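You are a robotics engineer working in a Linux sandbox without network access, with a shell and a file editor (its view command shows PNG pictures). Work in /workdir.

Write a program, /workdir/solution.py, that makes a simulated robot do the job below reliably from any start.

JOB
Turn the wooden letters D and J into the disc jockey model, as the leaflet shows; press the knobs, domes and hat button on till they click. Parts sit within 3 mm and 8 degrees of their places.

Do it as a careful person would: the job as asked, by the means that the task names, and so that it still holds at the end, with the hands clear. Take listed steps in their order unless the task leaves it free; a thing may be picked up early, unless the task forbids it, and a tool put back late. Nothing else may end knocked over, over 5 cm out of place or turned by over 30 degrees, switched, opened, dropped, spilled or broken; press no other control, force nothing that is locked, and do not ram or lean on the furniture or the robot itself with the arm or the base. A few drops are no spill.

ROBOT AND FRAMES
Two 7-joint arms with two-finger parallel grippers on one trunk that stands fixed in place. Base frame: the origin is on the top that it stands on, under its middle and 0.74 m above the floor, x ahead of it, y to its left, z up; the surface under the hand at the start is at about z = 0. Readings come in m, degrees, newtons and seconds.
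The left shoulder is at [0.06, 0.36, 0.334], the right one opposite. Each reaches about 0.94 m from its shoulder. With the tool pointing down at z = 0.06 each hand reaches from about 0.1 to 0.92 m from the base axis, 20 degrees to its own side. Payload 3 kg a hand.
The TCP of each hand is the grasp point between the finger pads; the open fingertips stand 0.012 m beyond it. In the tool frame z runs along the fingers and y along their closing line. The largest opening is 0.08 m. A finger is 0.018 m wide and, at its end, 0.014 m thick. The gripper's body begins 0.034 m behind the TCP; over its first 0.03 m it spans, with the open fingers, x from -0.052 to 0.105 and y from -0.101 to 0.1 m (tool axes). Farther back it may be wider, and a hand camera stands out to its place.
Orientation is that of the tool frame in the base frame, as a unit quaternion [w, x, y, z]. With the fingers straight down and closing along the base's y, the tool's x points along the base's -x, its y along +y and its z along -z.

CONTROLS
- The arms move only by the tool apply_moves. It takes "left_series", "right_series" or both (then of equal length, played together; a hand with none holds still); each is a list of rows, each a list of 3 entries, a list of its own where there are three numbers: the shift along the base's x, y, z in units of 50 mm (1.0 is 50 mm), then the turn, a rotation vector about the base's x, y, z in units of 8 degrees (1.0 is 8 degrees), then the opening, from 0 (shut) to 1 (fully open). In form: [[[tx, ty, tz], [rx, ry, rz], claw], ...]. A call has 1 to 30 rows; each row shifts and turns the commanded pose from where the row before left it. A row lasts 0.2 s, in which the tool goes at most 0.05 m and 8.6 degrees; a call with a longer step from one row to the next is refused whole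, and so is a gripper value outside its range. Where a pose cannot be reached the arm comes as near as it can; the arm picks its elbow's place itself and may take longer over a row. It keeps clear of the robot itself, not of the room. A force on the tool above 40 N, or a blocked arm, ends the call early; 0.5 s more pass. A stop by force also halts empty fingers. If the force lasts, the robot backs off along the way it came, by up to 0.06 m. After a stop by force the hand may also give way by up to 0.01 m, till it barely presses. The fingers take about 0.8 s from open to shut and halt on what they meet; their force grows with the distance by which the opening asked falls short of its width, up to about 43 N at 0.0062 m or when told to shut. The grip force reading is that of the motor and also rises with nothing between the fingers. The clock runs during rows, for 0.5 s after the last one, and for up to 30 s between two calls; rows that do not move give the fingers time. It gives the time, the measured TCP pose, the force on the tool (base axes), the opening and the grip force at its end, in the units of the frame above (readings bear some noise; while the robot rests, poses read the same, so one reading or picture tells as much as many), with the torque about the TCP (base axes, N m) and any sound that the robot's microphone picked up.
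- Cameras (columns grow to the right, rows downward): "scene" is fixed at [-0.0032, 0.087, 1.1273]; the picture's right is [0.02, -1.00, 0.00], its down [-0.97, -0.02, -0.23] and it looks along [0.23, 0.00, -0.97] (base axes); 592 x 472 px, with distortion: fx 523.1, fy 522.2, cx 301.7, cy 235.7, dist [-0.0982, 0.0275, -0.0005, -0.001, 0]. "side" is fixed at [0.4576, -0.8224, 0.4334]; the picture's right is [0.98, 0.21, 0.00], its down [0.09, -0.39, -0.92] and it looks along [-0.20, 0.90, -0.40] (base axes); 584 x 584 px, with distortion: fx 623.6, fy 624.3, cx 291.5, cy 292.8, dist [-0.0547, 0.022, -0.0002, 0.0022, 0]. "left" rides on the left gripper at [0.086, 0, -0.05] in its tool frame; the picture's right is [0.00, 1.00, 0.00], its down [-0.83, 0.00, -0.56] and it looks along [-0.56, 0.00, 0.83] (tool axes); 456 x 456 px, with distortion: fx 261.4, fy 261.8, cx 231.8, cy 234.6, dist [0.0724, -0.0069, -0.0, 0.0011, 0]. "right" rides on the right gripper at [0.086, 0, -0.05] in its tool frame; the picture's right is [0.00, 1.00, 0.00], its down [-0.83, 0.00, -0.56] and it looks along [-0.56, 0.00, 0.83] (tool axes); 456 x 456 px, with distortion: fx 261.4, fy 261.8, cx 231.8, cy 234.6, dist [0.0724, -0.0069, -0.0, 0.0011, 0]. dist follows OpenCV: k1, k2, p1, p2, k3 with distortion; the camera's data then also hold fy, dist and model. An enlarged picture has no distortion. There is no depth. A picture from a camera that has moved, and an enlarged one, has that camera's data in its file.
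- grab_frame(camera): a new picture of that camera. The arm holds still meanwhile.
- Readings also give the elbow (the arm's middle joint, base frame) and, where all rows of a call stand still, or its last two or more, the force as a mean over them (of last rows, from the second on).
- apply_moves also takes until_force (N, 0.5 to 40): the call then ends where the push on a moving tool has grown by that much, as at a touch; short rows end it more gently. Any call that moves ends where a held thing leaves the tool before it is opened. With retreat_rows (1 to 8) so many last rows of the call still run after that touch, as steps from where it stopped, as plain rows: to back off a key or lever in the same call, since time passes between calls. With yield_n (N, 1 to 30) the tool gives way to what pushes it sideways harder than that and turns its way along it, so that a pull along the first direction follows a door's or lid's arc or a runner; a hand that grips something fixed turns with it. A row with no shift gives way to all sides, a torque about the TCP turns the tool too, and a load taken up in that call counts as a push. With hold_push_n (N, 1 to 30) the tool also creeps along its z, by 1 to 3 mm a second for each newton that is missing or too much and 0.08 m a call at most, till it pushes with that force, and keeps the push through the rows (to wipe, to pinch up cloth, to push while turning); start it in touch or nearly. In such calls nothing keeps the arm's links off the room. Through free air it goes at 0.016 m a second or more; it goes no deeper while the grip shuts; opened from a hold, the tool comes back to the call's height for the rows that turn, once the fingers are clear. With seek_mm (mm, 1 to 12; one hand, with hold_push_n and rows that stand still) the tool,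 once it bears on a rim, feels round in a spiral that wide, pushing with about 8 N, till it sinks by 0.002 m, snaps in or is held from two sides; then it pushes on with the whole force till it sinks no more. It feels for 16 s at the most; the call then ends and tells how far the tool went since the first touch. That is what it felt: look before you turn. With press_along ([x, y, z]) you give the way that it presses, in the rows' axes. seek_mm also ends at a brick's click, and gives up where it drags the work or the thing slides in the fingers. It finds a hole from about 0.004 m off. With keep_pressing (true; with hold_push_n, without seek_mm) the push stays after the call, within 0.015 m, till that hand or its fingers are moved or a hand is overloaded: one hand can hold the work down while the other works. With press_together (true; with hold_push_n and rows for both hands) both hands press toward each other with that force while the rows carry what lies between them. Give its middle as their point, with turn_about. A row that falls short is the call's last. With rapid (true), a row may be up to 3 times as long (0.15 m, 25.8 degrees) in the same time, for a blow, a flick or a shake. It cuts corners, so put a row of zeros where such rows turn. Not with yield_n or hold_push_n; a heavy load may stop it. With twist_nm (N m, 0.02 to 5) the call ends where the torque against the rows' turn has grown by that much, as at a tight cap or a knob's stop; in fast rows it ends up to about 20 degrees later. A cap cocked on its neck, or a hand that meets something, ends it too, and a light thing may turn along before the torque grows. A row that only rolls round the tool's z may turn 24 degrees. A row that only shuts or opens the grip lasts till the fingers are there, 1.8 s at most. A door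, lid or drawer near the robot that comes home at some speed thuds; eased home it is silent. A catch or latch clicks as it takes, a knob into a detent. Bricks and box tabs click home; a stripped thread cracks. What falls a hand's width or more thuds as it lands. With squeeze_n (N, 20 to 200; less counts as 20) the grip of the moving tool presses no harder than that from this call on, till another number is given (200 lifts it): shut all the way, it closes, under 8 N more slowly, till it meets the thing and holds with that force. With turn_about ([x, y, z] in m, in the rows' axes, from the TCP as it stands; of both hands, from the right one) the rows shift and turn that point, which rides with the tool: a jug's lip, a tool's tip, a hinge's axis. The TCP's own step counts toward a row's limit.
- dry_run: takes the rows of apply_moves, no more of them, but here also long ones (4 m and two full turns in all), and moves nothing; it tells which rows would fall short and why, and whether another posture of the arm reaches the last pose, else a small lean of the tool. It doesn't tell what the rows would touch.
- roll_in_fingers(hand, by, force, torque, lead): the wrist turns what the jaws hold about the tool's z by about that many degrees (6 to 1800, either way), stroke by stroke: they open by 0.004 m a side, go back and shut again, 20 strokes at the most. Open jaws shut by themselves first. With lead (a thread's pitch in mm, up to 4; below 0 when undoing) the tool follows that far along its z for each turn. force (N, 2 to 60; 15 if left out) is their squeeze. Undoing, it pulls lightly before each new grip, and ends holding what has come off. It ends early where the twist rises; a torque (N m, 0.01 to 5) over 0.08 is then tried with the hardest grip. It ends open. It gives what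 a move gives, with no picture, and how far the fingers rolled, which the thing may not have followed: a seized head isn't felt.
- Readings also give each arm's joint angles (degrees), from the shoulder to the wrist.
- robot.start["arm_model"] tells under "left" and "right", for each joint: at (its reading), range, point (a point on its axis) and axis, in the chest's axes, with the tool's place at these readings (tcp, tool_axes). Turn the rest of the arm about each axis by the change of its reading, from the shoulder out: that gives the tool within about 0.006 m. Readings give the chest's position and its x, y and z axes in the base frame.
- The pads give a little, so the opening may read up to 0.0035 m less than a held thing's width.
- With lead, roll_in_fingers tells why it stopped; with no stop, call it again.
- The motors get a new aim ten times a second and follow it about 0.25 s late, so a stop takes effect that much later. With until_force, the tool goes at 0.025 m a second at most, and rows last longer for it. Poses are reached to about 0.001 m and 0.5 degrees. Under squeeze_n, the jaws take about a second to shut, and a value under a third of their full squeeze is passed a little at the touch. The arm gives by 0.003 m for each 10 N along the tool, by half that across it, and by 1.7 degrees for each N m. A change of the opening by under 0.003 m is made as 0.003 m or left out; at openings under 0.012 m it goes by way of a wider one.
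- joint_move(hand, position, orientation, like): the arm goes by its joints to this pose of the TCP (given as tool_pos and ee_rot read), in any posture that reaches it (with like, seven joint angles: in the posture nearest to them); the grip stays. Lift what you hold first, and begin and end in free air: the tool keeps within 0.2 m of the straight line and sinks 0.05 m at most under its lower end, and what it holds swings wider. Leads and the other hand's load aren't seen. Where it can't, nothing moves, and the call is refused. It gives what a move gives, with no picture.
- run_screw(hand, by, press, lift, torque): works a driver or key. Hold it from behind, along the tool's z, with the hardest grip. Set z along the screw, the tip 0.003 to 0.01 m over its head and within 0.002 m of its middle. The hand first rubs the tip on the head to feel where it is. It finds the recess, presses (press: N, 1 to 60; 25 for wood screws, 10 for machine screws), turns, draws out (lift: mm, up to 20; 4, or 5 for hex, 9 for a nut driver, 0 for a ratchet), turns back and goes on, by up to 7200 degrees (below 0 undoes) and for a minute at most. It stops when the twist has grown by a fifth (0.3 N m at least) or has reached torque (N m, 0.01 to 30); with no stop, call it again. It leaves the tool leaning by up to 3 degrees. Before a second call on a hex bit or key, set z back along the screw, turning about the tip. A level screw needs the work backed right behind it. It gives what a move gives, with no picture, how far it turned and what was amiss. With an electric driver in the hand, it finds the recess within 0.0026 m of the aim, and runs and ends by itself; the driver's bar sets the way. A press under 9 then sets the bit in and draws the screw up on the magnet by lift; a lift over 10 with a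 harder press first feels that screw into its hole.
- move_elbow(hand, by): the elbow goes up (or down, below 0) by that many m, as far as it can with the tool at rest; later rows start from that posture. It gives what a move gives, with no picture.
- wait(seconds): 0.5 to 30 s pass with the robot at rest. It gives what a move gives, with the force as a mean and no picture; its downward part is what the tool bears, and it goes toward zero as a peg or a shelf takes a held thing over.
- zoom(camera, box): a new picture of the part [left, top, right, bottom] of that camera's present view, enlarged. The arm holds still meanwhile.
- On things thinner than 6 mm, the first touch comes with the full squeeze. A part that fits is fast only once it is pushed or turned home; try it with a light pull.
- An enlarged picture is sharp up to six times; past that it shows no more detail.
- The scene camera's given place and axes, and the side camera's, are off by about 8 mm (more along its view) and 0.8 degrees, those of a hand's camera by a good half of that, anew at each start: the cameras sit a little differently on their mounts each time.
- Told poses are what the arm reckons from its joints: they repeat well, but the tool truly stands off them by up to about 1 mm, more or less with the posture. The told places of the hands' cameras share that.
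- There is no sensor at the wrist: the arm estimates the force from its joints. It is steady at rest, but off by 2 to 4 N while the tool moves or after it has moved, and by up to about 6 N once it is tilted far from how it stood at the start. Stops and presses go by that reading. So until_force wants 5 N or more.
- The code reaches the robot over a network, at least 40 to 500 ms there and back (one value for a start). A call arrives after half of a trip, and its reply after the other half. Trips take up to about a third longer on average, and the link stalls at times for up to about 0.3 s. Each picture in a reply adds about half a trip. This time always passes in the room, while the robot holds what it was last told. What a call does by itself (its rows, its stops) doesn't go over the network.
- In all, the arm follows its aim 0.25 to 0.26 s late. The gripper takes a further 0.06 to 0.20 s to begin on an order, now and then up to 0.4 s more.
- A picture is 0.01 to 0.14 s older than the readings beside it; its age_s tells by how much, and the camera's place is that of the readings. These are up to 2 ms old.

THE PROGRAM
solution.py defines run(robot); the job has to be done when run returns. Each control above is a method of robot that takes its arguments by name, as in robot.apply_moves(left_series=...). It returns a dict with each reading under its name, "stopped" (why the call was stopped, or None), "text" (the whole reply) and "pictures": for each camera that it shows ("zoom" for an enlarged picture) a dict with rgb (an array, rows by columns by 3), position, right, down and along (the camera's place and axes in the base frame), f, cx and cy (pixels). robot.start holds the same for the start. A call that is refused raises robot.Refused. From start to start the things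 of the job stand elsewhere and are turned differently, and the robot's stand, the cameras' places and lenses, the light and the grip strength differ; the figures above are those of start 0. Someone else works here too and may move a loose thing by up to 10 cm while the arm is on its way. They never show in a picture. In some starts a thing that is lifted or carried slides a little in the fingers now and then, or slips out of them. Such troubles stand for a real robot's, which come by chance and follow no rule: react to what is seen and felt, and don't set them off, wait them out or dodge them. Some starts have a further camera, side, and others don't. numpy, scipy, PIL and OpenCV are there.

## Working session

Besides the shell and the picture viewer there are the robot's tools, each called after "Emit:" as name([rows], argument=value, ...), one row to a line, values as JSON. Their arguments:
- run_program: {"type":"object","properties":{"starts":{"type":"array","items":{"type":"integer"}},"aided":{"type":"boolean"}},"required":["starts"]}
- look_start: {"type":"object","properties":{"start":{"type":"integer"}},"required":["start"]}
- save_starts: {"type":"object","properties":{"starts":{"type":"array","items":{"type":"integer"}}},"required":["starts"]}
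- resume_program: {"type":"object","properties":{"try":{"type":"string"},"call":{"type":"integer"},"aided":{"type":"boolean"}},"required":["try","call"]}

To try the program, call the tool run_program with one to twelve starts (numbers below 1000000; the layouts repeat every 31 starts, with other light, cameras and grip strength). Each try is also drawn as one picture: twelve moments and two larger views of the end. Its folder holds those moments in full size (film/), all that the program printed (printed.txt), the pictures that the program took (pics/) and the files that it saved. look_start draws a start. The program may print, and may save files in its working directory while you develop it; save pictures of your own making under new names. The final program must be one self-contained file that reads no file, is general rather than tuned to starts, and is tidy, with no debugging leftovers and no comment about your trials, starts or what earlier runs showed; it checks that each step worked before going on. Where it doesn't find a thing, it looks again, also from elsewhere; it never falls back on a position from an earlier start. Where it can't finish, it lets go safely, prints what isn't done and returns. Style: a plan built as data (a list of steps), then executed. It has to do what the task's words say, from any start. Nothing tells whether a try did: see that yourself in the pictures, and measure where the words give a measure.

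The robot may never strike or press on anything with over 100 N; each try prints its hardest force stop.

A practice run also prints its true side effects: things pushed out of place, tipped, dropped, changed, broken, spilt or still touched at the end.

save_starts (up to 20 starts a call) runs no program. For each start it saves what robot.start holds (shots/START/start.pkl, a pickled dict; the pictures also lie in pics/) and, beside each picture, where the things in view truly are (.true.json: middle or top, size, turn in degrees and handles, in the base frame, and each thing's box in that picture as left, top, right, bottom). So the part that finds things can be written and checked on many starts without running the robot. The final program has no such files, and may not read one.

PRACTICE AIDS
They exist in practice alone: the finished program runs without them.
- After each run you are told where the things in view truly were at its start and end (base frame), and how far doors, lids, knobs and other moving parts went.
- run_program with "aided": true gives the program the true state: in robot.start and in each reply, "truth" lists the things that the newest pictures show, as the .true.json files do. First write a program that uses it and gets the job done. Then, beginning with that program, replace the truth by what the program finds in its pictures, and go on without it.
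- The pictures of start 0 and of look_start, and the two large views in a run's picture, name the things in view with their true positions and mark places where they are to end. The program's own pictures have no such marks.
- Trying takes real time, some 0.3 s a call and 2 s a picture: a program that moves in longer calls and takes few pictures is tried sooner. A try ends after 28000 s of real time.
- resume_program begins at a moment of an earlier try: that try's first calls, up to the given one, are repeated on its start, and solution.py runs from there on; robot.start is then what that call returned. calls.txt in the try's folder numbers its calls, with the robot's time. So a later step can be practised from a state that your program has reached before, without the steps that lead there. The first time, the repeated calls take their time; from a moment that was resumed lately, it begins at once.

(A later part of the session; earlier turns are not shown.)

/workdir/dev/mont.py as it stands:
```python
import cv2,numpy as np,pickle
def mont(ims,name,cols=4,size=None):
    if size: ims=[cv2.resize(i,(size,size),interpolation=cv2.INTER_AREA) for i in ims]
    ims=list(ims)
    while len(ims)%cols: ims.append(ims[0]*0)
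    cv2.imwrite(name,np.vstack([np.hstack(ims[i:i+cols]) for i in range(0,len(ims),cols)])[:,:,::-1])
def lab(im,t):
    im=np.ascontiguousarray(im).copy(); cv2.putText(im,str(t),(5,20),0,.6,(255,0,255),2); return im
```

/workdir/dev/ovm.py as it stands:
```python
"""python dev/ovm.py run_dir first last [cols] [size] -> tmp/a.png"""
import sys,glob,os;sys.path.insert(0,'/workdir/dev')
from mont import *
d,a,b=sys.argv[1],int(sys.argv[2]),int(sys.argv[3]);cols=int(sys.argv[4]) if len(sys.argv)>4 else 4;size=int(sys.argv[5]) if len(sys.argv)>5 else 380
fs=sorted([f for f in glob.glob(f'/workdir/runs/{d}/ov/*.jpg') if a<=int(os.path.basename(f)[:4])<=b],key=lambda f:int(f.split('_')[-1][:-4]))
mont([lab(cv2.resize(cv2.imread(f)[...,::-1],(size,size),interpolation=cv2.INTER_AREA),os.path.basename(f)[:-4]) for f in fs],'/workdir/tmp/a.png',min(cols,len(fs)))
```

View /workdir/tmp/a.png

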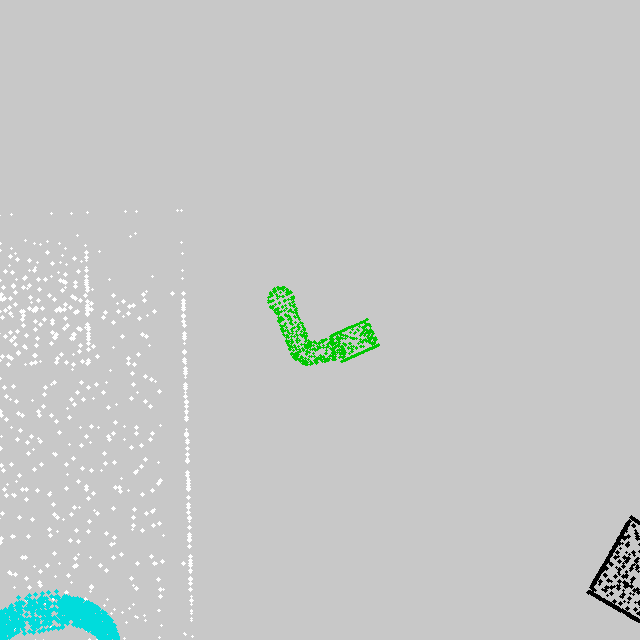

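```bash
cd /workdir; grep -n "== desk top 0" runs/039_start276/log.txt; awk '/== desk top 0/{f=1} f{print; n++} n>95{exit}' runs/039_start276/log.txt | grep -v "watch\|verify" | cut -c1-210; ls runs/039_start276
```

```text
67:[ 410| 832| 134|176] == desk top 0
[ 410| 832| 134|176] == desk top 0
[ 410| 895| 151|176] nudge DESK(227,416,14.4)y-73 left cost 2.74 w 72 lean 47 [38.  0.  0.]
[ 454| 933| 152|188]    nudged [37.94 -0.31  0.28] mm [ 0.  -0.1 -0. ] deg [-3.2 -2.4  0.4] ['head pan, tilt: [13.7, 59.8]']
[ 458| 937| 152|190] == desk top 1
[ 458| 937| 152|190] review [0.266 0.416 0.   ]
[ 470| 953| 155|196]    examine DESK(257,415,14.5)y-86 views 3 share 0.77 colour 0.99 rival 0.58
[ 470| 959| 161|196] take DESK(257,415,14.5)y-86 left cost 3.73 w 54 lean 45 45 
[ 495| 977| 161|205]    miss [ 0.11  0.25 -0.53] mm [ 0.   0.3 -0. ] deg width 53.0 force 40 [-0.1  1.5  1.2]
[ 499| 982| 161|208]    load [-0.38 -0.03  0.19] mm [0.  0.3 0. ] deg firm 0.99 slid 0.98 got 0.99 of 309
[ 504| 989| 161|210]    stopped left stopped (left hand): the held thing left the tool; the commanded pose is now the measured one [0.319 0.187 0.141] [-1.3 -2.9 -0.9] [-0.11  0.07 -0.25 -2.57 -0.41  1.92 -0.32
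[ 504| 989| 161|210] TROUBLE desk top Setback('a part has slipped out of the left hand') 
[ 504| 989| 161|210] == desk top 2
[ 504| 989| 161|210] review [0.319 0.187 0.   ]
[ 516|1002| 162|216]    model [-0.04 -0.67  0.12] mm [0. 0. 0.] deg share 0.84 of 2598
[ 516|1004| 164|216]    examine DESK(306,203,18.4)y-177^23 views 3 share 0.94 colour 0.99 rival 0.77
[ 516|1007| 167|216] nudge DESK(306,203,18.4)y-177^23 left cost 2.53 w -8 lean 15 [-23.   0.   0.]
[ 537|1027| 167|226]    nudged [-22.47  -0.2    1.39] mm [ 0.6 -0.5  0.2] deg [-0.2 -3.   0.4] ['head pan, tilt: [13.7, 59.8]']
[ 541|1032| 167|228] == desk top 3
[ 541|1032| 167|228] review [0.284 0.202 0.   ]
[ 554|1045| 168|235]    model [-0.36 -0.09  0.4 ] mm [ 0.   0.  -0.1] deg share 0.81 of 2732
[ 566|1059| 171|239]    examine DESK(286,202,18.9)y-177^23 views 3 share 0.90 colour 0.98 rival 0.79
[ 566|1059| 171|239] TROUBLE desk top Setback('there is no way to take the part') 
[ 566|1059| 171|239] == desk top 6
[ 566|1059| 171|239] review [0.238 0.088 0.   ]
[ 579|1071| 172|245]    model [ 0.3  -0.08 -0.11] mm [0.  0.  0.1] deg share 0.90 of 2428
[ 579|1076| 177|245] nudge DESK(286,202,18.9)y-177^23 right cost 1.37 w -8 lean 15 [-23.   0.   0.]
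[ 617|1109| 179|259]    nudged [-23.56   0.48  -1.2 ] mm [-0.  -0.1  0.2] deg [ 0.2 -0.4  0.4] ['head pan, tilt: [13.7, 59.8]']
[ 621|1113| 179|261] == desk top 7
[ 621|1113| 179|261] review [0.263 0.202 0.   ]
[ 643|1134| 181|271]    model [-0.25 -0.27 -0.02] mm [ 0.  0. -0.] deg share 0.82 of 2290
[ 643|1135| 182|271]    forget DOME(433,217,12.6)y65 share 0.06 colour 0.00 [-0.12 -0.17  0.01] mm [-0.8 -1.1 -0.3] deg
[ 643|1136| 183|271]    examine DESK(269,203,18.1)y4^22 views 3 share 0.95 colour 0.97 rival 0.83
[ 656|1147| 185|275]    examine DESK(269,203,17.8)y4^22 views 5 share 0.97 colour 0.97 rival 0.82
[ 656|1148| 185|275]    examine DOME(429,149,12.5)y152^3 views 2 share 0.87 colour 0.83 rival 0.94
[ 663|1158| 187|279]    examine DOME(429,150,12.4)y179 views 4 share 0.87 colour 0.81 rival 0.40
[ 663|1161| 189|279] take DOME(429,150,12.4)y179 right cost 2.92 w 24 lean 0 0 aside
[ 693|1197| 190|292]    miss [ 0.27 -0.14 -0.08] mm [-0.1  0.2  0. ] deg width 22.7 force 40 [ 1.1 -1.6  0.4]
[ 697|1210| 190|295]    load [-0.31 -0.01  0.19] mm [ 0.   0.9 -0. ] deg firm 0.88 slid 0.85 got 0.88 of 69
[ 704|1231| 191|300]    load [-0.19 -0.02  0.03] mm [-0.1  0.3  0. ] deg firm 0.92 slid 0.93 got 0.92 of 69
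[ 713|1249| 191|302]    push 5 True [-0.08 -0.16  0.15] mm [0.3 0.2 0.2] deg [ 0.7 -1.   2.1] ['head pan, tilt: [13.7, 59.8]']
[ 718|1255| 191|305] == desk top 8
[ 718|1255| 191|305] review [ 0.52 -0.32  0.  ]
[ 733|1277| 194|313]    examine DOME(520,-321,12.2)y-89 views 3 share 0.91 colour 0.81 rival 0.88
[ 743|1294| 195|318]    examine DOME(520,-320,12.6)y-92 views 5 share 0.88 colour 0.84 rival 0.40
[ 743|1301| 202|318] nudge DESK(269,203,17.8)y4^22 right cost 2.06 w -8 lean 0 [38.  0.  0.]
[ 773|1342| 202|329]    nudged [37.9  -0.02 -0.8 ] mm [ 0.5 -0.9  0.1] deg [ 0.7 -0.3 -0.1] ['head pan, tilt: [13.7, 59.8]']
[ 777|1346| 202|331] == desk top 9
[ 777|1346| 202|331] review [0.307 0.203 0.   ]
[ 797|1376| 203|341]    model [0.18 0.41 0.2 ] mm [ 0.   0.  -0.1] deg share 0.83 of 2415
[ 797|1378| 205|341]    examine DESK(302,203,18.6)y-178^22 views 3 share 0.89 colour 0.98 rival 0.84
[ 808|1395| 207|345]    examine DESK(302,203,18.8)y-178^22 views 5 share 0.91 colour 0.98 rival 0.83
[ 808|1401| 210|345] nudge DESK(302,203,18.8)y-178^22 right cost 1.48 w -8 lean 15 [-23.   0.   0.]
[ 838|1432| 212|357]    nudged [-23.09   0.52   0.34] mm [-0.3  0.2  0.4] deg [ 2.3 -1.3  0.6] ['head pan, tilt: [13.7, 59.8]']
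[ 842|1435| 212|359] == desk top 10
[ 842|1435| 212|359] review [0.279 0.204 0.   ]
[ 860|1457| 213|368]    model [ 0.04 -0.14  0.11] mm [0.  0.  0.1] deg share 0.82 of 2400
[ 872|1478| 216|372]    examine DESK(283,203,19.0)y3^22 views 3 share 0.89 colour 0.97 rival 0.79
[ 872|1488| 218|372] nudge DESK(283,203,19.0)y3^22 left cost 2.13 w 72 lean 15 [-23.   0.   0.]
calls.txt
cp_s0.pkl
cp_s1.pkl
cp_s10.pkl
cp_s11.pkl
cp_s12.pkl
cp_s13.pkl
cp_s14.pkl
cp_s15.pkl
cp_s16.pkl
cp_s17.pkl
cp_s18.pkl
cp_s19.pkl
cp_s8.pkl
cp_s9.pkl
cp_stock.pkl
film
film.png
log.txt
moves.pkl
ov
pics
printed.txt
solution.py
start.pkl
```

```bash
cd /workdir; cat src/80_work.py src/90_run.py
```

```text
# ----------------------------------------------------------------------------
# Taking a part, and leaving it
# ----------------------------------------------------------------------------

TOUCH_FORCE, GENTLE_FORCE, FIRM_FORCE, CLICK_FORCE = 5, 9, 18, 31
STIFFNESS = 3200  # of the arm, in N/m; stretched out, it is only half as stiff
SEATING_PUSHES = [(GENTLE_FORCE, STIFFNESS), (FIRM_FORCE, STIFFNESS)]
CLICKING_PUSHES = [(CLICK_FORCE, STIFFNESS), (CLICK_FORCE, 0.65 * STIFFNESS), (CLICK_FORCE + 3, 0.47 * STIFFNESS)]
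HOME = 0.0025     # a push that ends within this of its goal has got there


class Watch:
    """Follows a group of bodies through the pictures of one approach."""

    def __init__(self, cell, name, bodies, prior, pivot):
        self.cell, self.name, self.bodies, self.prior, self.pivot = cell, name, bodies, prior, pivot
        self.views, self.motion = [], np.eye(4)

    def add(self, view):
        self.views.append(view)
        bodies = [body.moved(self.motion) for body in self.bodies]
        fit = fit_edges([(view, bodies) for view in self.views], self.cell.near(self.pivot, without=self.bodies), self.prior,
                        WIDE_REACHES if len(self.views) < 3 else WIDE_REACHES[1:], 300, pivot=carry(self.motion, self.pivot))
        self.motion = fit.motion @ self.motion
        say('   watch', diff(frame(pos=self.pivot), self.motion @ frame(pos=self.pivot)), 'share %.2f last %.2f of %.0f' % (fit.share, fit.last_share, fit.support[-1, 1]), 'sd', (np.sqrt(np.diag(fit.covariance))[:3] / MM).round(2))  #D
        keep(view, [body.moved(self.motion) for body in self.bodies], self.cell.near(self.pivot, without=self.bodies))  #D
        if fit.refutes(0.72 * self.cell.least_share):
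            raise Setback(f'the {self.name} is not where it was')


def without_spin(part, motion):
    """The part after a motion, but not spun about its axis if it is round."""
    moved = part.moved(motion)
    if part.kind.turns == ROUND:
        moved.pose[:3, :3] = rot_onto(part.pose[:3, 2], moved.pose[:3, 2]) @ part.pose[:3, :3]
    return moved


def see_load(hand, around=np.zeros((0, 3))):
    """Takes a picture of the load and of some points, and finds how it sits in the fingers: as gripped, or slid."""
    view = hand.zoom_on(np.vstack([hand.load.moved(hand.pose).cloud, around]), 0.02 if len(around) else 0.012)
    view.riders.pop()
    gripped, pivot = hand.gripped.moved(view.tool), view.tool[:3, 3]

    def fitted(part, shift, angle, reaches):
        fit = fit_edges([(view, [part])], (), spread(shift, angle, view.tool), reaches, 300, 0.05, pivot=pivot)
        return fit, without_spin(part, fit.motion)

    def slid(part):
        return fitted(part, (5, 0.4, 5), (5, 15, 5), (9, 6) + WIDE_REACHES)

    firm, loose = fitted(gripped, (0.6, 0.3, 0.6), (1, 2.5, 1), (2.5,) + FINE_REACHES), slid(gripped)
    fit, part = loose if loose[0].share > firm[0].share + 0.1 else firm
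    if fit.refutes(0.75):
        motions = hand.cell.rng.normal(0, [5 * MM, 0, 5 * MM, 10 * DEG, 40 * DEG, 10 * DEG], (24, 6))
        starts = view.tool @ nudged(np.eye(4), motions, np.zeros(3)) @ hand.gripped.pose
        best = max((slid(Body(part.kind, pose)) for pose in starts), key=lambda option: option[0].evidence)
        fit, part = best if best[0].evidence > max(1.25 * fit.evidence, 15) else (fit, part)
    view.riders.append(part)
    hand.load = part.moved(inverse(view.tool))
    say('   load', diff(hand.gripped.pose, hand.load.pose), 'firm %.2f slid %.2f got %.2f of %.0f' % (firm[0].share, loose[0].share, fit.share, fit.support[0, 1]))  #D
    keep(view, [part], [])  #D
    if not alike(part.kind, hand.load.pose, hand.gripped.pose, 2 * MM, 4 * DEG):
        hand.gripped = hand.load
    hand.load_in_doubt = fit.refutes(hand.cell.least_share) or fit.support[0, 1] < 25
    return view


def close_in(cell, move):
    """Brings a hand to a part, picture by picture, and strikes it off the loose ones; gives it as last seen."""
    hand, lane = move.hand, move.lanes[0]
    say('nudge' if lane.slide.any() else 'take', desc(move.part), hand.side, 'cost %.2f' % move.cost, 'w %.0f' % (lane.width / MM), 'lean', *('%.0f' % (np.arccos(np.clip(-l.pose[2, 2], -1, 1)) / DEG) for l in move.lanes), (lane.slide / MM).round() if lane.slide.any() else '' if move.target.final else 'aside')  #D
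    hand.grip(lane.width + SLACK)
    hand.enter(lane)
    cell.loose.remove(move.part)
    part = lane.part
    watch = Watch(cell, 'part', [part], spread((4, 4, 1.5), (2, 2, 6)), part.centre)
    for distance in (STANDOFF, 0, None):
        watch.add(hand.zoom_on(part.cloud, 0.012))
        part = flattened(without_spin(lane.part, watch.motion))
        if distance is not None:
            if not lane.allows(part.pose @ lane.grasp):
                cell.loose.append(part)
                raise NoWay('the part lies otherwise than planned for')
            hand.creep(backed(part.pose @ lane.grasp, distance))
    return part


def take(cell, move):
    """Picks up a part and lifts it into free air. If that fails, the part is left to be found anew."""
    hand, lane, part = move.hand, move.lanes[0], close_in(cell, move)
    hand.grip(0)
    miss = inverse(hand.pose) @ part.pose @ lane.grasp
    say('   miss', diff(np.eye(4), miss), 'width %.1f force %.0f' % (hand.opening / MM, hand.reading('grip_force')), hand.reading('contact_force'))  #D
    if not -PAD_GIVE < hand.opening - lane.width < 2 * MM:
        hand.grip(lane.width + SLACK)
        raise Setback('the fingers did not close on the part')
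    kept = frame(turn(1, vector_of(miss[:3, :3])[1]), miss[:3, 3] * [1, 0, 1])
    hand.load = hand.gripped = Body(part.kind, kept @ inverse(lane.grasp))
    hand.load_width, hand.misfits = lane.width, 0
    hand.trail = [shifted(hand.pose, lane.ways[1][-1][:3, 3] - lane.pose[:3, 3])]
    hand.glide(shifted(hand.pose, 6 * MM * UP), 0.02)
    hand.back_out()
    see_load(hand)


def let_go(hand, lane):
    """Opens the fingers and draws them back; gives the part as it was left."""
    part, hand.load = hand.load.moved(hand.pose), None
    hand.grip(lane.width + SLACK)
    offset = hand.pose[:3, 3] - lane.pose[:3, 3]
    hand.trail = [frame(hand.pose[:3, :3], lane.ways[1][-1][:3, 3] + offset)]
    hand.glide(backed(hand.pose), 0.03)
    return part


def push(hand, goal, force, stiffness=STIFFNESS):
    """Pushes down to a pose until a force has built up, and eases off; gives how far short of the pose it ended."""
    aim = shifted(goal, -(force / stiffness + MM) * UP)
    stopped = hand.glide(aim, 0.012, until_force=force)
    reached = hand.pose
    say('   push %d' % force, bool(stopped), diff(goal, reached), hand.reading('contact_force'), sounds(hand.cell))  #D
    if not stopped:
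        hand.play(hand.rows(reached[:3, 3] - aim[:3, 3], np.zeros(3), 2))
    return reached[2, 3] - goal[2, 3]


def wiggle(hand):
    """Leans on the load and stirs it by a millimetre, so that it slips off the bevel of its peg."""
    sinking = -GENTLE_FORCE / STIFFNESS * UP
    aim, ring = hand.pose[:3, 3] + sinking, turn(2, np.arange(12) * 60 * DEG) @ (1.2 * MM * X)
    shifts = np.diff([0 * X, sinking, *(sinking + ring), sinking], axis=0)
    if not hand.play([row for shift in shifts for row in hand.rows(shift, np.zeros(3), 2)])['stopped']:
        say('   wiggle', ((hand.pose[:3, 3] - aim) / MM).round(2), hand.reading('contact_force'))  #D
        hand.play(hand.rows(hand.pose[:3, 3] - aim, np.zeros(3), 2))


def footing(cell, step):
    """The stage and the parts on which a step's part stands, directly or not."""
    names = set(step.after)
    for earlier in PLAN[::-1]:
        if earlier.name in names:
            names.update(earlier.after)
    return [body for body in cell.model if body.step is None or body.step.name in names]


def line_up(cell, hand, step, lane):
    """Brings the load to just over its peg, picture by picture; gives the tool's pose with the part home."""
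    hand.enter(lane)
    seat, depth = lane.part.pose, step.depth * MM
    watch = Watch(cell, 'model', footing(cell, step), spread((3, 3, 1.5), (0.3, 0.3, 1.5)), seat[:3, 3])
    for height in (18 * MM, 5 * MM, 1 * MM):
        watch.add(see_load(hand, carry(seat, np.outer([0, depth], Z))))
        seat = level(watch.motion, watch.pivot) @ lane.part.pose
        goal = seat @ inverse(hand.load.pose)
        if hand.load_in_doubt:
            raise NoWay('it is not clear how the part sits in the fingers')
        if not lane.allows(goal):
            break
        if hand.pose[2, 3] > goal[2, 3] + depth + height:
            hand.creep(shifted(goal, (depth + height) * UP))
    cell.move_model(watch.motion, watch.pivot)
    if not lane.allows(goal):
        raise NoWay('the part or the model has shifted')
    return goal


def fit_on(cell, hand, step, lane):
    """Pushes the load home on its peg, no harder than it takes, lets go and looks at it."""
    def push_on(force):
        return push(hand, shifted(hand.pose, (goal[2, 3] - hand.pose[2, 3]) * UP), force)

    hand.misfits += 1
    cell.pressed.discard(step)
    goal = line_up(cell, hand, step, lane)
    hand.trail.append(hand.pose)
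    on_peg = step.depth * MM - HOME if step.clicks else max(HOME, 0.3 * step.depth * MM)
    short = push(hand, goal, GENTLE_FORCE)
    for force in (GENTLE_FORCE, FIRM_FORCE):
        if short > on_peg:
            wiggle(hand)
            short = push_on(force)
    if short > on_peg:
        raise Setback('the part does not go home')
    if step.clicks and step not in cell.pressed:
        push_on(FIRM_FORCE)
    let_go(hand, lane)
    cell.model.append(step.body(cell.model[0]))
    view = hand.zoom_on(cell.model[-1].cloud, 0.02)
    hand.back_out()
    if not cell.verify(cell.model[-1], [view]):
        raise Setback('the part does not sit as it should')


def press(cell, move):
    """Presses on a part with the shut fingertips until it clicks or, if it doesn't click, until it is down on its seat."""
    hand, lane, step = move.hand, move.lanes[0], move.part.step
    hand.grip(0)
    hand.enter(lane)
    watch = Watch(cell, 'model', footing(cell, step), spread((3, 3, 1.5), (0.3, 0.3, 1.5)), move.part.centre)
    for distance in (STANDOFF, 0):
        watch.add(hand.zoom_on(move.part.cloud, 0.03))
        above = level(watch.motion, watch.pivot) @ lane.pose
        hand.creep(backed(above, distance))
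    cell.move_model(watch.motion, watch.pivot)
    hand.trail.append(hand.pose)
    for force, stiffness in CLICKING_PUSHES if step.clicks else SEATING_PUSHES:
        short = push(hand, shifted(above, -HOVER * UP), force, stiffness)
        if abs(short) < HOME and not step.clicks:
            cell.pressed.add(step)
        if step in cell.pressed or short < -2 * HOME:
            break
    hand.back_out()


def press_home(cell, part):
    """Presses a part home and checks it. One that needn't click is only checked if the fingers can't get at it."""
    step, move, views = part.step, plan_press(cell, part), []
    if move.lanes:
        press(cell, move)
        views.append(move.hand.zoom_on(part.cloud, 0.02))
    elif not step.clicks:
        cell.pressed.add(step)
    if step not in cell.pressed:
        cell.attempts[step] += 1
        raise Setback('the part was not pressed home')
    if not cell.verify(part, views):
        raise Setback('the part does not sit as it should')


def nudge(cell, move):
    """Pushes a part over the table with a fingertip; it is then to be found anew."""
    hand, lane, part = move.hand, move.lanes[0], close_in(cell, move)
    hand.glide(shifted(hand.pose, lane.slide), 0.013, until_force=GUARD_FORCE)
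    say('   nudged', diff(lane.pose, hand.pose), hand.reading('contact_force'), sounds(cell))  #D
    eased = shifted(hand.pose, -3 * MM * unit(lane.slide))
    hand.trail = [shifted(eased, (lane.ways[1][-1][2, 3] - eased[2, 3]) * UP), eased]
    hand.shunned.append(lane.pose)
    cell.cast_doubt(part.centre + lane.slide)
    hand.back_out()


def set_down(cell, hand, lane):
    """Lowers the load onto a free spot until it touches and lets go; it is then to be found anew."""
    hand.enter(lane)
    see_load(hand)
    goal = lane.part.pose @ inverse(hand.load.pose)
    goal = goal if lane.allows(goal) and not hand.load_in_doubt else lane.pose
    hand.trail.append(hand.pose)
    if not hand.glide(shifted(goal, 0.012 * UP), 0.025, until_force=GUARD_FORCE):
        push(hand, goal, TOUCH_FORCE)
    cell.cast_doubt(let_go(hand, lane).centre)
    hand.back_out()


# ----------------------------------------------------------------------------
# Carrying out the plan
# ----------------------------------------------------------------------------

ATTEMPTS = (16, 24)  # for each step, in the first pass over the plan and by the end of the second


def prepare(cell):
    """Finds the table, how the hands' cameras sit, the stage and the parts."""
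    if not cell.hands[-1].calibrated:
        cell.first_look()
        for hand in cell.hands:
            hand.calibrate()
    views = cell.survey()
    cell.find_furniture(views)
    if not cell.model:
        raise NoWay('the stage was not found')
    cell.identify(views, cell.table_middle, TABLE[1] / 2)
    if cell.missing():
        cell.review_table()


def clear_up(cell):
    """Brings the hands into free air, and looks again wherever something has gone wrong."""
    for hand in cell.hands:
        hand.back_out()
    if not cell.model:
        prepare(cell)
    while cell.doubts and cell.in_time:
        cell.review(cell.doubts.pop())


def deliver(cell, hand, step):
    """Fits a hand's load in its place if that can be done as it is held; else puts it down."""
    lane = None
    if step and hand.load.kind is step.kind and hand.misfits < 3 and not hand.load_in_doubt:
        lane = lane_to(hand, final_target(cell, step))
    if lane:
        fit_on(cell, hand, step, lane)
    else:
        set_down(cell, hand, lane_aside(hand))


def carry_out(cell, move, step):
    """Pushes a part, or takes it and leaves it at its target."""
    if move.lanes[0].slide.any():
        nudge(cell, move)
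        return
    take(cell, move)
    if not move.target.final and move.part.kind is step.kind:
        cell.stops[step] += 1
    lane = not move.target.final and not move.hand.load_in_doubt and lane_to(move.hand, move.target)
    if lane:
        set_down(cell, move.hand, lane)
    else:
        deliver(cell, move.hand, step)


def advance(cell, step):
    """Does the next thing that a step calls for. A part that has fallen on the stage is taken before its twin."""
    holding, parts = [hand for hand in cell.hands if hand.load], [part for part in cell.loose if part.kind is step.kind]
    if holding:
        deliver(cell, holding[0], step)
    elif cell.placed(step):
        press_home(cell, cell.placed(step))
    elif parts:
        fallen = [part for part in parts if cell.floor_under(part.centre) > 10 * MM]
        carry_out(cell, plan_rescue(cell, step) or plan_fetch(cell, step, fallen or parts), step)
    else:
        cell.attempts[step] += 4
        cell.review_table()


def attempt(cell, name, action, *arguments):
    """Tries an action; notes what went wrong, if anything, so that the next attempt goes another way."""
    try:
        clear_up(cell)
        action(cell, *arguments)
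        return True
    except Exception as trouble:
        say('TROUBLE', name, repr(trouble), '' if isinstance(trouble, Setback) else traceback.format_exc())  #D
        print(f'{name}: {trouble}')
        cell.note_setback(look_again=not isinstance(trouble, NoWay))
        return False


def work_on(cell, step):
    """Advances a step, unless a new look has shown that it is done or that an earlier one isn't."""
    if step is cell.next_step():
        cell.step = step
        advance(cell, step)


def assemble(cell):
    """Works through the plan, always on the first step that is open; looks the model over at the end."""
    for cell.patience in ATTEMPTS:
        for _ in range(3):
            while step := cell.next_step():
                say('==', step.name, cell.attempts[step])  #D
                attempt(cell, step.name, work_on, step)
                cell.attempts[step] += 1
                if cell.done(step):
                    cell.forget_setbacks()
                    checkpoint(cell, 's%d' % PLAN.index(step))  #D
            if not cell.in_time or attempt(cell, 'inspection', Cell.inspect) and not cell.next_step():
                break
        if all(map(cell.done, PLAN)):
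            return


def finish(cell):
    """Puts down what is still held, and takes the hands out of the way."""
    for hand in cell.hands:
        if hand.load:
            deliver(cell, hand, None)
    for hand in cell.hands:
        hand.park()


def run(robot):
    cell = resumed(robot) or Cell(robot)  #D
    cell = Cell(robot)  #F
    if any(attempt(cell, 'finding the things', clear_up) for _ in range(4)):
        checkpoint(cell, 'stock')  #D
        assemble(cell)
        any(attempt(cell, 'finishing', finish) for _ in range(4))
    undone = [step.name for step in PLAN if not cell.done(step)]
    print('Not done: ' + ', '.join(undone) if undone else 'The disc jockey model is complete.')
    say('END', undone, 'rss', __import__('resource').getrusage(0).ru_maxrss // 1024)  #D
```

```bash
cd /workdir; cat src/70_cell.py; grep -n "DESK = " -B2 -A8 src/25_kit.py; sed -n 1,110p src/25_kit.py
```

```text
# ----------------------------------------------------------------------------
# The robot in its room
# ----------------------------------------------------------------------------

LOOK_DIRECTIONS = np.array([turn(2, azimuth * DEG) @ turn(1, slant * DEG) @ UP for slant, azimuths in (
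    (5, [0]), (28, range(0, 360, 45)), (48, range(15, 360, 30))) for azimuth in azimuths])
IN_PLACE = (2.8 * MM, 7.5 * DEG)
TIME_ALLOWED = 4500  # seconds, after which nothing new is begun


def flattened(part):
    """The part laid exactly on the face on which it lies as near as can be seen; else as it is."""
    ups = part.kind.rests[:, 2, :3] @ part.pose[:3, :3].T
    up = ups[ups[:, 2].argmax()]
    if angle_between(up, UP) * part.shape.radius > 1.2 * MM:
        return part
    return part.moved(nudged(np.eye(4), np.r_[0, 0, 0, vector_of(rot_onto(up, UP))], part.centre))


class Cell:
    """The robot and what it knows of its surroundings."""

    def __init__(self, robot):
        self.robot, self.reply = robot, robot.start
        self.rng = np.random.default_rng(1)
        self.hands = [Hand(self, side) for side in ('left', 'right')]
        self.corner, self.doubt = None, 0.03
        self.mounts = [Body(TRUNK, np.eye(4))] + [Body(FOOT, frame(pos=hand.chain.shoulder * [1, 1, 0]))
                                                  for hand in self.hands]
        self.furniture = []  # the leaflet and the boards
        self.model = []      # the stage and the parts that stand on it
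        self.loose = []      # the other parts, as far as they are found
        self.cloth = np.zeros((0, 3))
        self.active = self.hands[0]  # the hand that moved last
        self.step = None     # the step that is being worked on
        self.pressed = set()   # the steps whose parts were heard to click, or were pressed home if they don't click
        self.suspects = set()  # those whose parts did not look home, and were given another press
        self.attempts, self.patience = Counter(), 0
        self.stops = Counter()  # for each step, how often its part was put down on the way
        self.vetted = []     # the loose parts that were checked for getting hemmed in by the model
        self.rescues = 0     # how many of them had to be moved early
        self.setbacks = 0    # since a step was last completed
        self.refusals = 0    # how many of them were lanes that an arm could not enter
        self.doubts = []     # places that need a new look

    def call(self, name, **arguments):
        reply = getattr(self.robot, name)(**arguments)
        self.reply = {**self.reply, **reply}
        if any(line.startswith('heard') and ('snap' in line or 'click' in line) for line in reply['text'].splitlines()):
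            self.pressed.add(self.step)
        return reply

    # -- keeping track of the work

    def placed(self, step):
        return next((body for body in self.model if body.step is step), None)

    def done(self, step):
        return bool(self.placed(step)) and (step in self.pressed or not (step.clicks or step.binds))

    @property
    def in_time(self):
        return self.reply['time'] < TIME_ALLOWED

    def next_step(self):
        names = {body.step.name for body in self.model[1:]}
        return next((step for step in PLAN if not self.done(step) and names.issuperset(step.after)
                     and self.attempts[step] < self.patience and self.in_time), None)

    def missing(self):
        """The kinds of the parts that are not known to be on the model, on the table or in a hand."""
        known = self.model[1:] + self.loose + [hand.load for hand in self.hands if hand.load]
        return list((Counter(step.kind for step in PLAN) - Counter(body.kind for body in known)).elements())

    def note_setback(self, look_again):
        self.setbacks += 1
        if self.active.lane:
            self.active.shunned.append(self.active.lane.pose)
        if look_again and self.model:
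            self.cast_doubt(self.active.pose[:3, 3])

    def cast_doubt(self, point):
        self.doubts.append(np.r_[np.clip(point[:2], np.maximum(self.corner[:2] - TABLE, [0.1, -9]), self.corner[:2]), 0])

    def forget_setbacks(self):
        self.setbacks = self.refusals = 0
        for hand in self.hands:
            hand.lane, hand.shunned = None, []

    @property
    def whim(self):
        """How much chance has a say in a choice, so that a new attempt differs from the last."""
        return min(0.1 * self.setbacks, 0.5)

    @property
    def berth(self):
        """How much further off the feet to plan, after the controller has turned a lane down."""
        return 4 * MM * (self.refusals % 3)

    @property
    def least_share(self):
        """How much of a thing's outline a picture has to show; less once it was looked for again and again."""
        return max(0.66 - 0.05 * self.setbacks, 0.4)

    # -- the lie of things

    @property
    def bodies(self):
        return self.mounts + self.furniture + self.model + self.loose

    @contextmanager
    def supposing(self, model, loose):
        actual, self.model, self.loose = (self.model, self.loose), model, loose
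        try:
            yield
        finally:
            self.model, self.loose = actual

    def near(self, point, distance=0.2, without=()):
        return [body for body in self.bodies
                if body not in without and norm(body.centre - point) < body.shape.radius + distance]

    def space(self, hand, other_q=None, more=(), without=()):
        other = hand.other
        pose = other.pose if other_q is None else other.chain.tool(other_q)
        riding = other.riding_balls()
        balls = np.vstack([other.balls(other_q), np.c_[carry(pose, riding[:, :3]), riding[:, 3]]])
        balls[:len(BALLS), 3] += 0.015 * (BALL_LINK > 2)
        balls = np.vstack([balls] + [arm.chain.keep_out + [0, 0, 0, self.berth] for arm in self.hands])
        bodies = [body for body in self.bodies if body not in without] + list(more)
        return Space(bodies, self.cloth, self.corner - self.doubt, balls)

    def floor_under(self, points):
        """The height of the table, a board or the stage under each point."""
        floor = np.zeros(points.shape[:-1])
        for body in self.furniture + self.model[:1]:
            corners = body.shape.corners[:8]
            over = box_distance(carry(inverse(body.pose), points)[..., :2], corners.min(0)[:2], corners.max(0)[:2]) < 0
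            floor = np.maximum(floor, over * corners[:, 2].max())
        return floor

    def on_holder(self, part):
        """Whether a part sits on one of the right board's pegs."""
        pose = inverse(self.furniture[-1].pose) @ part.pose
        return pose[2, 2] > 0.95 and norm(HOLDERS[:, :2] * MM - pose[:2, 3]).min() < 9 * MM

    def on_table(self, points, margin):
        inward = (self.corner - points)[..., :2]
        return np.all((inward > margin) & (inward < TABLE - margin), -1)

    def settled(self, part):
        """The pose of a part as it would lie: flat on a face and on its floor, if it is all but so."""
        pose = part.pose
        if part.kind.turns == ROUND:
            pose = pose @ frame(turn(2, np.arctan2(pose[2, 0], -pose[2, 1])))
        part = flattened(Body(part.kind, pose))
        sinks = np.min(part.cloud[:, 2] - self.floor_under(part.cloud))
        return shifted(part.pose, -sinks * UP) if abs(sinks) < 2.5 * MM else part.pose

    def free_spots(self, part, count=3):
        """Places with a level floor and room round them, where a part can be put down; the best first."""
        spots = np.mgrid[0.2:self.corner[0] - 0.12:0.02, -0.5:0.51:0.02, :1].reshape(3, -1).T
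        ring = turn(2, np.arange(12) * 30 * DEG) @ X
        floors = self.floor_under(spots[:, None] + np.vstack([ring * part.shape.radius * share for share in (0.5, 1.2)]))
        spots = (spots + floors[:, :1] * UP)[(np.ptp(floors, axis=1) == 0) & self.on_table(spots, 0.14)]
        points = np.vstack([self.cloth] + [body.cloud for body in self.bodies if body is not part])
        room = cKDTree(points[points[:, 2] > 0.008, :2]).query(spots[:, :2])[0]
        merit = np.minimum(room, 0.12) - 0.3 * np.abs(spots[:, 0] - 0.38) - 0.08 * np.abs(spots[:, 1])
        merit = np.where(room > part.shape.radius + 0.02, merit + self.rng.normal(0, 0.1 * self.whim, len(merit)), -np.inf)
        for _ in range(count):
            if np.isfinite(merit.max()):
                yield spots[merit.argmax()]
                merit[norm(spots - spots[merit.argmax()]) < 0.1] = -np.inf

    def move_model(self, motion, pivot):
        for body in self.model:
            body.move(level(motion, pivot))

    def hands_for(self, point):
        """The hands, the better placed first."""
        return sorted(self.hands, key=lambda hand: norm(hand.chain.shoulder - point) + 0.1 * hand.parked - bool(hand.load))

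    # -- taking pictures

    def first_look(self):
        views = [View(self.call('zoom', camera=name, box=[0, 0, *picture['rgb'].shape[1::-1]])['pictures']['zoom'],
                      Camera()) for name, picture in self.robot.start['pictures'].items()]
        self.corner = find_corner(views)
        self.furniture = [Body(LEAFLET, frame(pos=self.corner + LEAFLET_FROM_CORNER))]

    def overview(self, hand, eye, target):
        """Pictures of the table from about a given place."""
        offsets = np.array([(0, 0, 0), (-0.06, 0, 0.03), (0, -0.07 * np.sign(eye[1]), 0), (0, 0, 0.08)])
        options = [camera_poses(target, [unit(eye + offset - target)], [norm(eye + offset - target)], (22, 32))[0]
                   for offset in offsets]
        hand.other.park()
        if hand.go_to_any(np.concatenate(options), np.repeat([0, 0.6, 0.6, 0.8], len(options[0]))) is None:
            return []
        return hand.tiles(2)

    def survey(self):
        views, jitter = [], 0.04 * bool(self.model or self.setbacks)
        middle = self.corner[1] - TABLE[1] / 2
        for hand, side in zip(self.hands, (1, -1)):
            for x, y in ((0.2, 0.16), (0.46, 0.16), (0.5, 0.47), (0.26, 0.5)):
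                eye = np.array([x, middle + side * y, 0.42]) + self.rng.uniform(-jitter, jitter, 3)
                views += self.overview(hand, eye, np.array([0.18 + 0.45 * x, eye[1] - 0.02 * side, 0]))
        return views

    def go_look(self, points, earlier, hands=None, without=(), distances=(0.19, 0.25)):
        """Brings a camera to where it sees points from another side than the earlier views; gives its hand, or None."""
        centre = (points.min(0) + points.max(0)) / 2
        others = self.near(centre, without=without)
        samples = points[spread_out(points, 12)] + 0.004 * UP
        costs = [4 * np.mean(nearest_depth(others, eye, samples - eye) < 0.97) for eye in centre + 0.22 * LOOK_DIRECTIONS]
        for view in earlier:
            closeness = np.minimum(1, (0.25 / norm(view.eye - centre)) ** 2)
            costs += 3 * closeness * np.exp(-(angle_between(LOOK_DIRECTIONS, view.eye - centre) / (45 * DEG)) ** 2)
        poses, which, distance = camera_poses(centre, LOOK_DIRECTIONS, distances, (12, 28))
        high = carry(poses, np.vstack([box_corners(HAND_BOXES), 0.012 * Z + np.outer([1, -1], 0.055 * Y)]))
        high = high[..., 2].min(1) > TRAVEL_HEIGHT
        for hand in hands or self.hands_for(centre):
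            hand.other.park()
            if hand.go_to_any(poses[high], (np.array(costs)[which] + 4 * distance)[high]) is not None:
                return hand

    def look(self, points, earlier, count, **options):
        """Up to count close pictures of points."""
        views = []
        for _ in range(count):
            hand = self.go_look(points, earlier + views, **options)
            if hand:
                views.append(hand.zoom_on(points, 0.022))
        return views

    # -- finding things

    def sights(self, views, points, without=()):
        """The views that show some of the points, read for paints."""
        views = [view for view in views if view.holds(view.project(points)[0]).mean() > 0.25]
        sights = [Sight(view, self.near(points.mean(0), 0.3, without), self.corner) for view in views]
        return [sight for sight in sights if np.mean(sight.labels_at(points) != UNSEEN) > 0.25]

    def learn_from(self, body, views):
        """Improves the mount of each camera that has seen a body from three sides."""
        for hand in self.hands:
            own = [(view, [body]) for view in views if view.camera is hand.camera]
            if len(own) > 2:
                fit = fit_edges(own, self.near(body.centre, without=[body]), spread(3, 5), (2.5, 1.5, 0.8, 0.8),
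                                wobble=1.0, blur=0.3, learn=True)
                if fit.share > 0.7:
                    hand.camera.correction, hand.camera.covariance = fit.lesson

    def examine(self, blob, views, keen):
        """The missing part that a blob is, if any; takes further views where it is in doubt."""
        sights = []
        for looks, most_rivalry in ((0, 0.8), (2, 0.9), (2, 0.93), (2, 1)):
            views += self.look(blob.points, [sight.view for sight in sights], looks)
            sights = self.sights(views, blob.points)
            blobs = find_blobs(sights, np.maximum(blob.points.min(0) - 0.008, [-9, -9, 0]), blob.points.max(0) + 0.008,
                               0.0025)
            blob = next((new for new in blobs if new.colour == blob.colour), None)
            kinds = [kind for kind in dict.fromkeys(self.missing()) if blob and blob.may_be(kind)]
            if not kinds:
                return None
            findings = search(kinds, blob, sights, self.near(blob.centre), self.rng)
            if findings: say('   examine', desc(findings[0].body), 'views %d share %.2f colour %.2f rival %.2f' % (len(sights), findings[0].fit.share, findings[0].colour, rivalry(findings)))  #D
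            if findings and findings[0].convincing and len(sights) > 2 and rivalry(findings) <= most_rivalry:
                break
            if not (findings and findings[0].fit.share > 0.55 or keen and most_rivalry < 0.93):
                return None
        if findings[0].plausible:
            self.learn_from(findings[0].body, [sight.view for sight in sights])
            return findings[0].body

    def identify(self, views, middle, reach):
        """Adds the missing parts that lie within reach of a place to the loose ones."""
        views, top = list(views), max(0.08, max(body.cloud[:, 2].max() for body in self.model) + 0.04)
        low = np.maximum(middle - reach, [0, self.corner[1] - TABLE[1], 0])
        high = np.r_[np.minimum(middle + reach, self.corner)[:2], top]
        blobs = find_blobs([Sight(view, self.bodies, self.corner) for view in views], low, high, 0.004)
        cloths = [blob.points for blob in blobs if blob.volume > 0.0008 and blob.colour < WHITE]
        if cloths and not len(self.cloth):
            self.cloth = heaped(cloths[0])
        supports = cKDTree(np.vstack([body.cloud for body in self.model]))
        blobs = [blob for blob in blobs if blob.points[:, 2].min() < 0.05 or supports.query(blob.points)[0].min() < 0.015]
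        blobs.sort(key=lambda blob: (blob.points[:, 2].min() > 0.02, blob.colour))
        for keen, blob in itertools.product((False, True), blobs):
            while self.in_time and any(map(blob.may_be, self.missing())) and (body := self.examine(blob, views, keen)):
                goals = [step.body(self.model[0]) for step in PLAN if step.kind is body.kind and not self.placed(step)]
                goals = [goal for goal in goals if alike(body.kind, body.pose, goal.pose, *IN_PLACE)]
                self.model += goals
                self.loose += [] if goals else [body]

    @property
    def table_middle(self):
        return self.corner - np.r_[TABLE / 2, 0]

    def model_on(self, slab_pose, views):
        """The stage near a slab, turned as its pegs and what stands on them show, and how well it fits the views."""
        views = [view for view in views if view.holds(view.project(carry(slab_pose, STAGE.shape.cloud))[0]).mean() > 0.2]
        model, options = self.model or [Body(STAGE, np.eye(4))], [(0, None)]
        for half_turn, offset in itertools.product((0, np.pi) if views else (), 11 * MM * np.array([0 * X, X, -X, Y, -Y])):
            stage = Body(STAGE, slab_pose @ frame(turn(2, half_turn), offset))
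            stage = stage.moved(fit_edges([(view, [stage]) for view in views], (), spread((8, 8, 0.3), (0.05, 0.05, 2)),
                                          (9, 6, 3, 1.5), 400, 0.5, 0.3).motion)
            parts = [part.moved(stage.pose @ inverse(model[0].pose)) for part in model[1:]]
            fit = fit_edges([(view, [Body(STAGE_PEGS, stage.pose)] + parts) for view in views], (),
                            spread((1, 1, 0.3), (0.05, 0.05, 0.3)), (2, 1), 200, 0.5, 0.3)
            options.append((fit.share, [stage] + parts))
        return max(options, key=lambda option: option[0])

    def find_stage(self, views):
        slabs, options = [], []
        while len(slabs) < 4 and not any(share > 0.6 for share, _ in options):
            slabs.append(find_slab(views, STAGE, self.table_middle, 0.45, range(0, 180, 2), slabs, 0.05))
            options.append(self.model_on(slabs[-1].pose, views))
            say('   stage', desc(slabs[-1]), 'share %.2f' % options[-1][0])  #D
        share, model = max(options, key=lambda option: option[0])
        if share > 0.5:
            self.model, self.vetted = model, []

    def find_furniture(self, views):
        def refined(body, shift, angle, reaches):
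            prior = spread((shift, shift, 0.1), (0.01, 0.01, angle))
            return body.moved(fit_edges([(view, [body]) for view in views], (), prior, reaches, 400, 0.5, 0.5).motion)

        self.corner, self.doubt = find_corner(views, self.corner, (0.04, 0.04)), 0.012
        leaflet = refined(Body(LEAFLET, frame(pos=self.corner + LEAFLET_FROM_CORNER)), 15, 3, (20, 12, 6, 3, 2))
        self.find_stage(views)
        left, right = (find_slab(views, BOARD, self.table_middle + y * Y, 0.25, range(-20, 21), self.model[:1], 0.19)
                       for y in (0.3, -0.3))
        self.furniture = [leaflet, refined(left, 4, 1, (4, 3, 2)), Body(PEG_BOARD, refined(right, 4, 1, (4, 3, 2)).pose)]

    # -- looking again

    def verify(self, part, views):
        """Whether a part of the model is in its place; takes further views where in doubt, and strikes it off if not.

        A part that may have jammed on its peg is first given another press.
        """
        def sits(leeway):
            seen, (distance, angle) = best.body.pose, np.multiply(IN_PLACE, leeway)
            return alike(part.kind, seen, part.pose, distance, angle) and gap(seen, part.pose)[0] < distance

        views, others = list(views), self.near(part.centre, without=[part])
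        for looks in (0, 2, 2):
            views += self.look(part.cloud, views, looks, without=[part])
            sights = self.sights(views, part.cloud, [part])
            if not sights:
                continue
            turned = look_alikes(part)[2:3] if part.kind.turns == 1 else []
            findings = [weigh(body, sights, others, spread((1.2, 1.2, 3), 4)) for body in [part] + turned]
            best = findings[0]
            say('   verify', part.step.name, diff(part.pose, best.body.pose), 'views %d share %.2f of %.0f colour %.2f rival %.2f' % (len(sights), best.fit.share, best.fit.support[:, 1].sum(), best.colour, rivalry(findings)))  #D
            keep(sights[-1].view, [best.body], others)  #D
            if best.convincing and best.fit.evidence > 15 and rivalry(findings) < 0.9 and sits(1):
                self.suspects.discard(part.step)
                return True
        if part.step.binds and part.step not in self.suspects:
            self.suspects.add(part.step)
            self.pressed.discard(part.step)
        elif sights and not (best.plausible and rivalry(findings) < 1.1 and sits(1.3)):
            self.model.remove(part)
        return part in self.model

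    def model_fit(self, views):
        return fit_edges([(view, self.model) for view in views], self.loose, spread((5, 5, 1), (0.1, 0.1, 2)),
                         (8, 5, 3, 1.5, 0.8), 120, 0.6, 0.2)

    def check_model(self, views, thorough=False):
        """Follows the stage if it was moved, and checks the parts on it from the top down: those in view, or all."""
        views = [view for view in views if view.holds(view.project(self.model[0].cloud)[0]).mean() > 0.1]
        fit = self.model_fit(views) if views else None
        if fit is None or fit.support[:, 1].sum() < 300:
            return
        say('   model', diff(self.model[0].pose, fit.motion @ self.model[0].pose), 'share %.2f of %.0f' % (fit.share, fit.support[:, 1].sum()))  #D
        if fit.share > 0.5:
            self.move_model(fit.motion, self.model[0].centre)
        else:
            views = self.look_over(self.model[0].centre, 0.25)
            self.find_stage(views)
        for part in self.model[:0:-1]:
            if (not any(part.step.name in other.step.after for other in self.model[1:])
                    and (thorough or self.sights(views, part.cloud, [part]))):
                self.verify(part, views)

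    def check_loose(self, views):
        """Forgets the loose parts that the views don't show where they were."""
        for part in list(self.loose):
            sights = self.sights(views, part.cloud, [part])
            if len(sights) > 1:
                finding = weigh(part, sights, self.near(part.centre, without=[part]))
                if not (finding.plausible and alike(part.kind, finding.body.pose, part.pose, 4 * MM, 10 * DEG)):
                    say('   forget', desc(part), 'share %.2f colour %.2f' % (finding.fit.share, finding.colour), diff(part.pose, finding.body.pose))  #D
                    self.loose.remove(part)

    def look_over(self, place, reach):
        """Pictures from three sides of all that lies within reach of a place."""
        ring = place * [1, 1, 0] + turn(2, np.arange(12) * 30 * DEG) @ (reach * X) + 0.02 * UP
        return self.look(ring, [], 3, distances=(0.32, 0.38))

    def review(self, place):
        """Looks again at what lies round a place, and further afield if a part has gone."""
        say('review', place.round(3))  #D
        views = self.look_over(place, 0.16)
        if self.model[0].shape.depth(carry(inverse(self.model[0].pose), place[None]))[0] < 0.06:
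            self.check_model(views)
        self.check_loose(views)
        self.identify(views, place, 0.2)
        if self.missing():
            self.review_table()

    def review_table(self):
        say('review table', [KNAME[k] for k in self.missing()])  #D
        views = self.survey()
        self.check_model(views)
        self.check_loose(views)
        self.identify(views, self.table_middle, TABLE[1] / 2)

    def inspect(self):
        """Looks the whole model over, and for any part that has left it."""
        points, count = np.vstack([body.cloud for body in self.model]), len(self.model)
        self.check_model(self.look(points, [], 3, without=self.model, distances=(0.32, 0.38)), thorough=True)
        if len(self.model) < count:
            self.review(self.model[0].centre * [1, 1, 0])
152-LEG = Kind(painted('white', lathe([(12, 0), (12, 40)])) + painted('wood', peg(3, 40, 21, 1.2)) + round_socket(3),
153-           ROUND, [(X, 24, [(0, 0, z) for z in (30, 20, 10)])])
154:DESK = Kind(painted('yellow', slab(136, 54, (0, 10))) + painted('wood', tenon(8, 18, 10, 7, 1.2))
155-            + painted('hole', *both_sides(patch(3.25, 10), 43 * X), *both_sides(patch(4.2, 0, -1), 43 * X)),
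156-            2, [(Y, 54, [(x, 0, 6) for x in (0, 20, 45)]), (Z, 10, [(58, 0, 5), (20, 18, 5), (20, -18, 5)])])
157-RECORD = Kind(painted('black', lathe([(21, 0), (21, 9)], 48)) + painted('yellow', patch(8.1, 9))
158-              + painted('black', patch(4.5, 9, 2)), ROUND, [(X, 42, [(0, 0, 6)]), (Z, 9, [(14, 0, 4.5)])], 'yellow')
159-MIXER = Kind(painted('purple', slab(28, 48, (0, 14)))
160-             + painted('wood', *(peg(2.5, 14, 7, 1) + y * Y for y in (-13, 13))) + slot(8, 18),
161-             2, [(Y, 48, [(0, 0, 7)]), (X, 28, [(0, 0, 7), (0, 14, 7)])])
162-KNOB = Kind(painted('orange', lathe([(7, 0), (7, 13.5), (5.5, 15)])) + round_socket(2.5),

# ----------------------------------------------------------------------------
# The kit. A part's frame lies in the mouth of its socket, with z up and -y to the front.
# ----------------------------------------------------------------------------

ROUND = 24
X, Y, Z = np.eye(3)
STAGE_TOP = 18


@dataclass(eq=False)
class Kind:
    """A sort of thing: its look, how many turns about z leave it the same, and where fingers can pinch it."""
    pieces: list
    turns: int = 1
    pinches: list = ()  # (closing axis, width, places), in millimetres
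    label: str = None   # the colour of a small mark that gives it away

    @cached_property
    def shape(self):
        return Shape(self.pieces)

    @cached_property
    def volume(self):
        return sum(ConvexHull(points * MM).volume for colour, points in self.pieces if colour == self.pieces[0][0])

    @property
    def colour(self):
        return COLOUR_INDEX[self.pieces[0][0]]

    @property
    def symmetries(self):
        return frame(turn(2, np.arange(self.turns) * 2 * np.pi / self.turns))

    @cached_property
    def middle(self):
        """The centre of its weight."""
        grid = self.shape.low + np.ptp(self.shape.corners, axis=0) * (np.argwhere(np.ones((15, 15, 15))) + 0.5) / 15
        return grid[self.shape.depth(grid) < 0].mean(0)

    def standing(self, rot):
        """The pose in which it touches a level top when turned so, with its weight over the origin."""
        corners = (self.shape.corners - self.middle) @ rot.T
        return frame(rot, -corners[:, 2].min() * UP - rot @ self.middle)

    @cached_property
    def rests(self):
        """The poses in which it lies firmly on a level top; the most upright first."""
        found = []
        for x, y, z, _ in sorted(ConvexHull(self.shape.corners - self.middle).equations, key=lambda face: -face[3]):
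            rot = rot_onto((0, np.hypot(x, y), z) if self.turns == ROUND else (x, y, z), -UP)
            if all(rot[2] @ other[2, :3] < np.cos(8 * DEG) for other in found):
                pose = self.standing(rot)
                corners, height = carry(pose, self.shape.corners), carry(pose, self.middle)[2]
                foot = corners[corners[:, 2] < 0.35 * MM, :2]
                if len(foot) > 2 and ConvexHull(foot, qhull_options='QJ').equations[:, 2].max() < -0.12 * height:
                    found.append(pose)
        return np.array(sorted(found, key=lambda pose: -pose[2, 2]))

    def tipped(self, rest):
        """Poses tipped a little out of a rest, from which it drops back into it."""
        for axis in (X, -X, Y, -Y):
            poses = [self.standing(rot_of(axis * angle * DEG) @ rest[:3, :3]) for angle in (15, 22, 25)]
            if np.all(np.diff(carry(np.array(poses), self.middle)[:, 2]) > 0):
                yield poses[0]


@dataclass(eq=False)
class Body:
    kind: Kind
    pose: np.ndarray
    step: object = None  # the step of the plan that has put it in its place

    @property
    def shape(self):
        return self.kind.shape

    @cached_property
    def centre(self):
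        return carry(self.pose, self.shape.centre)

    @property
    def cloud(self):
        return carry(self.pose, self.shape.cloud)

    def moved(self, by):
        return Body(self.kind, by @ self.pose, self.step)

    def move(self, by):
        self.pose, self.centre = by @ self.pose, carry(by, self.centre)


def painted(colour, *pieces):
    return [(colour, piece) for piece in pieces]


def both_sides(piece, by=(0, 0, 0)):
    return [(piece + by) * [side, 1, 1] for side in (1, -1)]


def round_socket(radius):
    return painted('hole', patch(radius + 1.1, 0, -1))


def slot(width, depth):
    return painted('hole', slab(width + 2.2, depth + 2.2, (-0.03, 0)))


def round_rod(start, end, shares, degrees):
    """Pinches on a rod of 10 mm, at shares of its length and turned round it by so many degrees."""
```

```bash
cd /workdir; ls runs/039_start276/ov | grep "^02[0-4].*jpg" | tr '\n' ' '; python dev/ovm.py 039_start276 216 240
```

```text
0200_29.jpg 0202_30.jpg 0204_31.jpg 0208_32.jpg 0216_33.jpg 0216_34.jpg 0221_35.jpg 0223_36.jpg 0225_37.jpg 0235_38.jpg 0235_39.jpg 0239_40.jpg 0245_41.jpg 0245_42.jpg 
```

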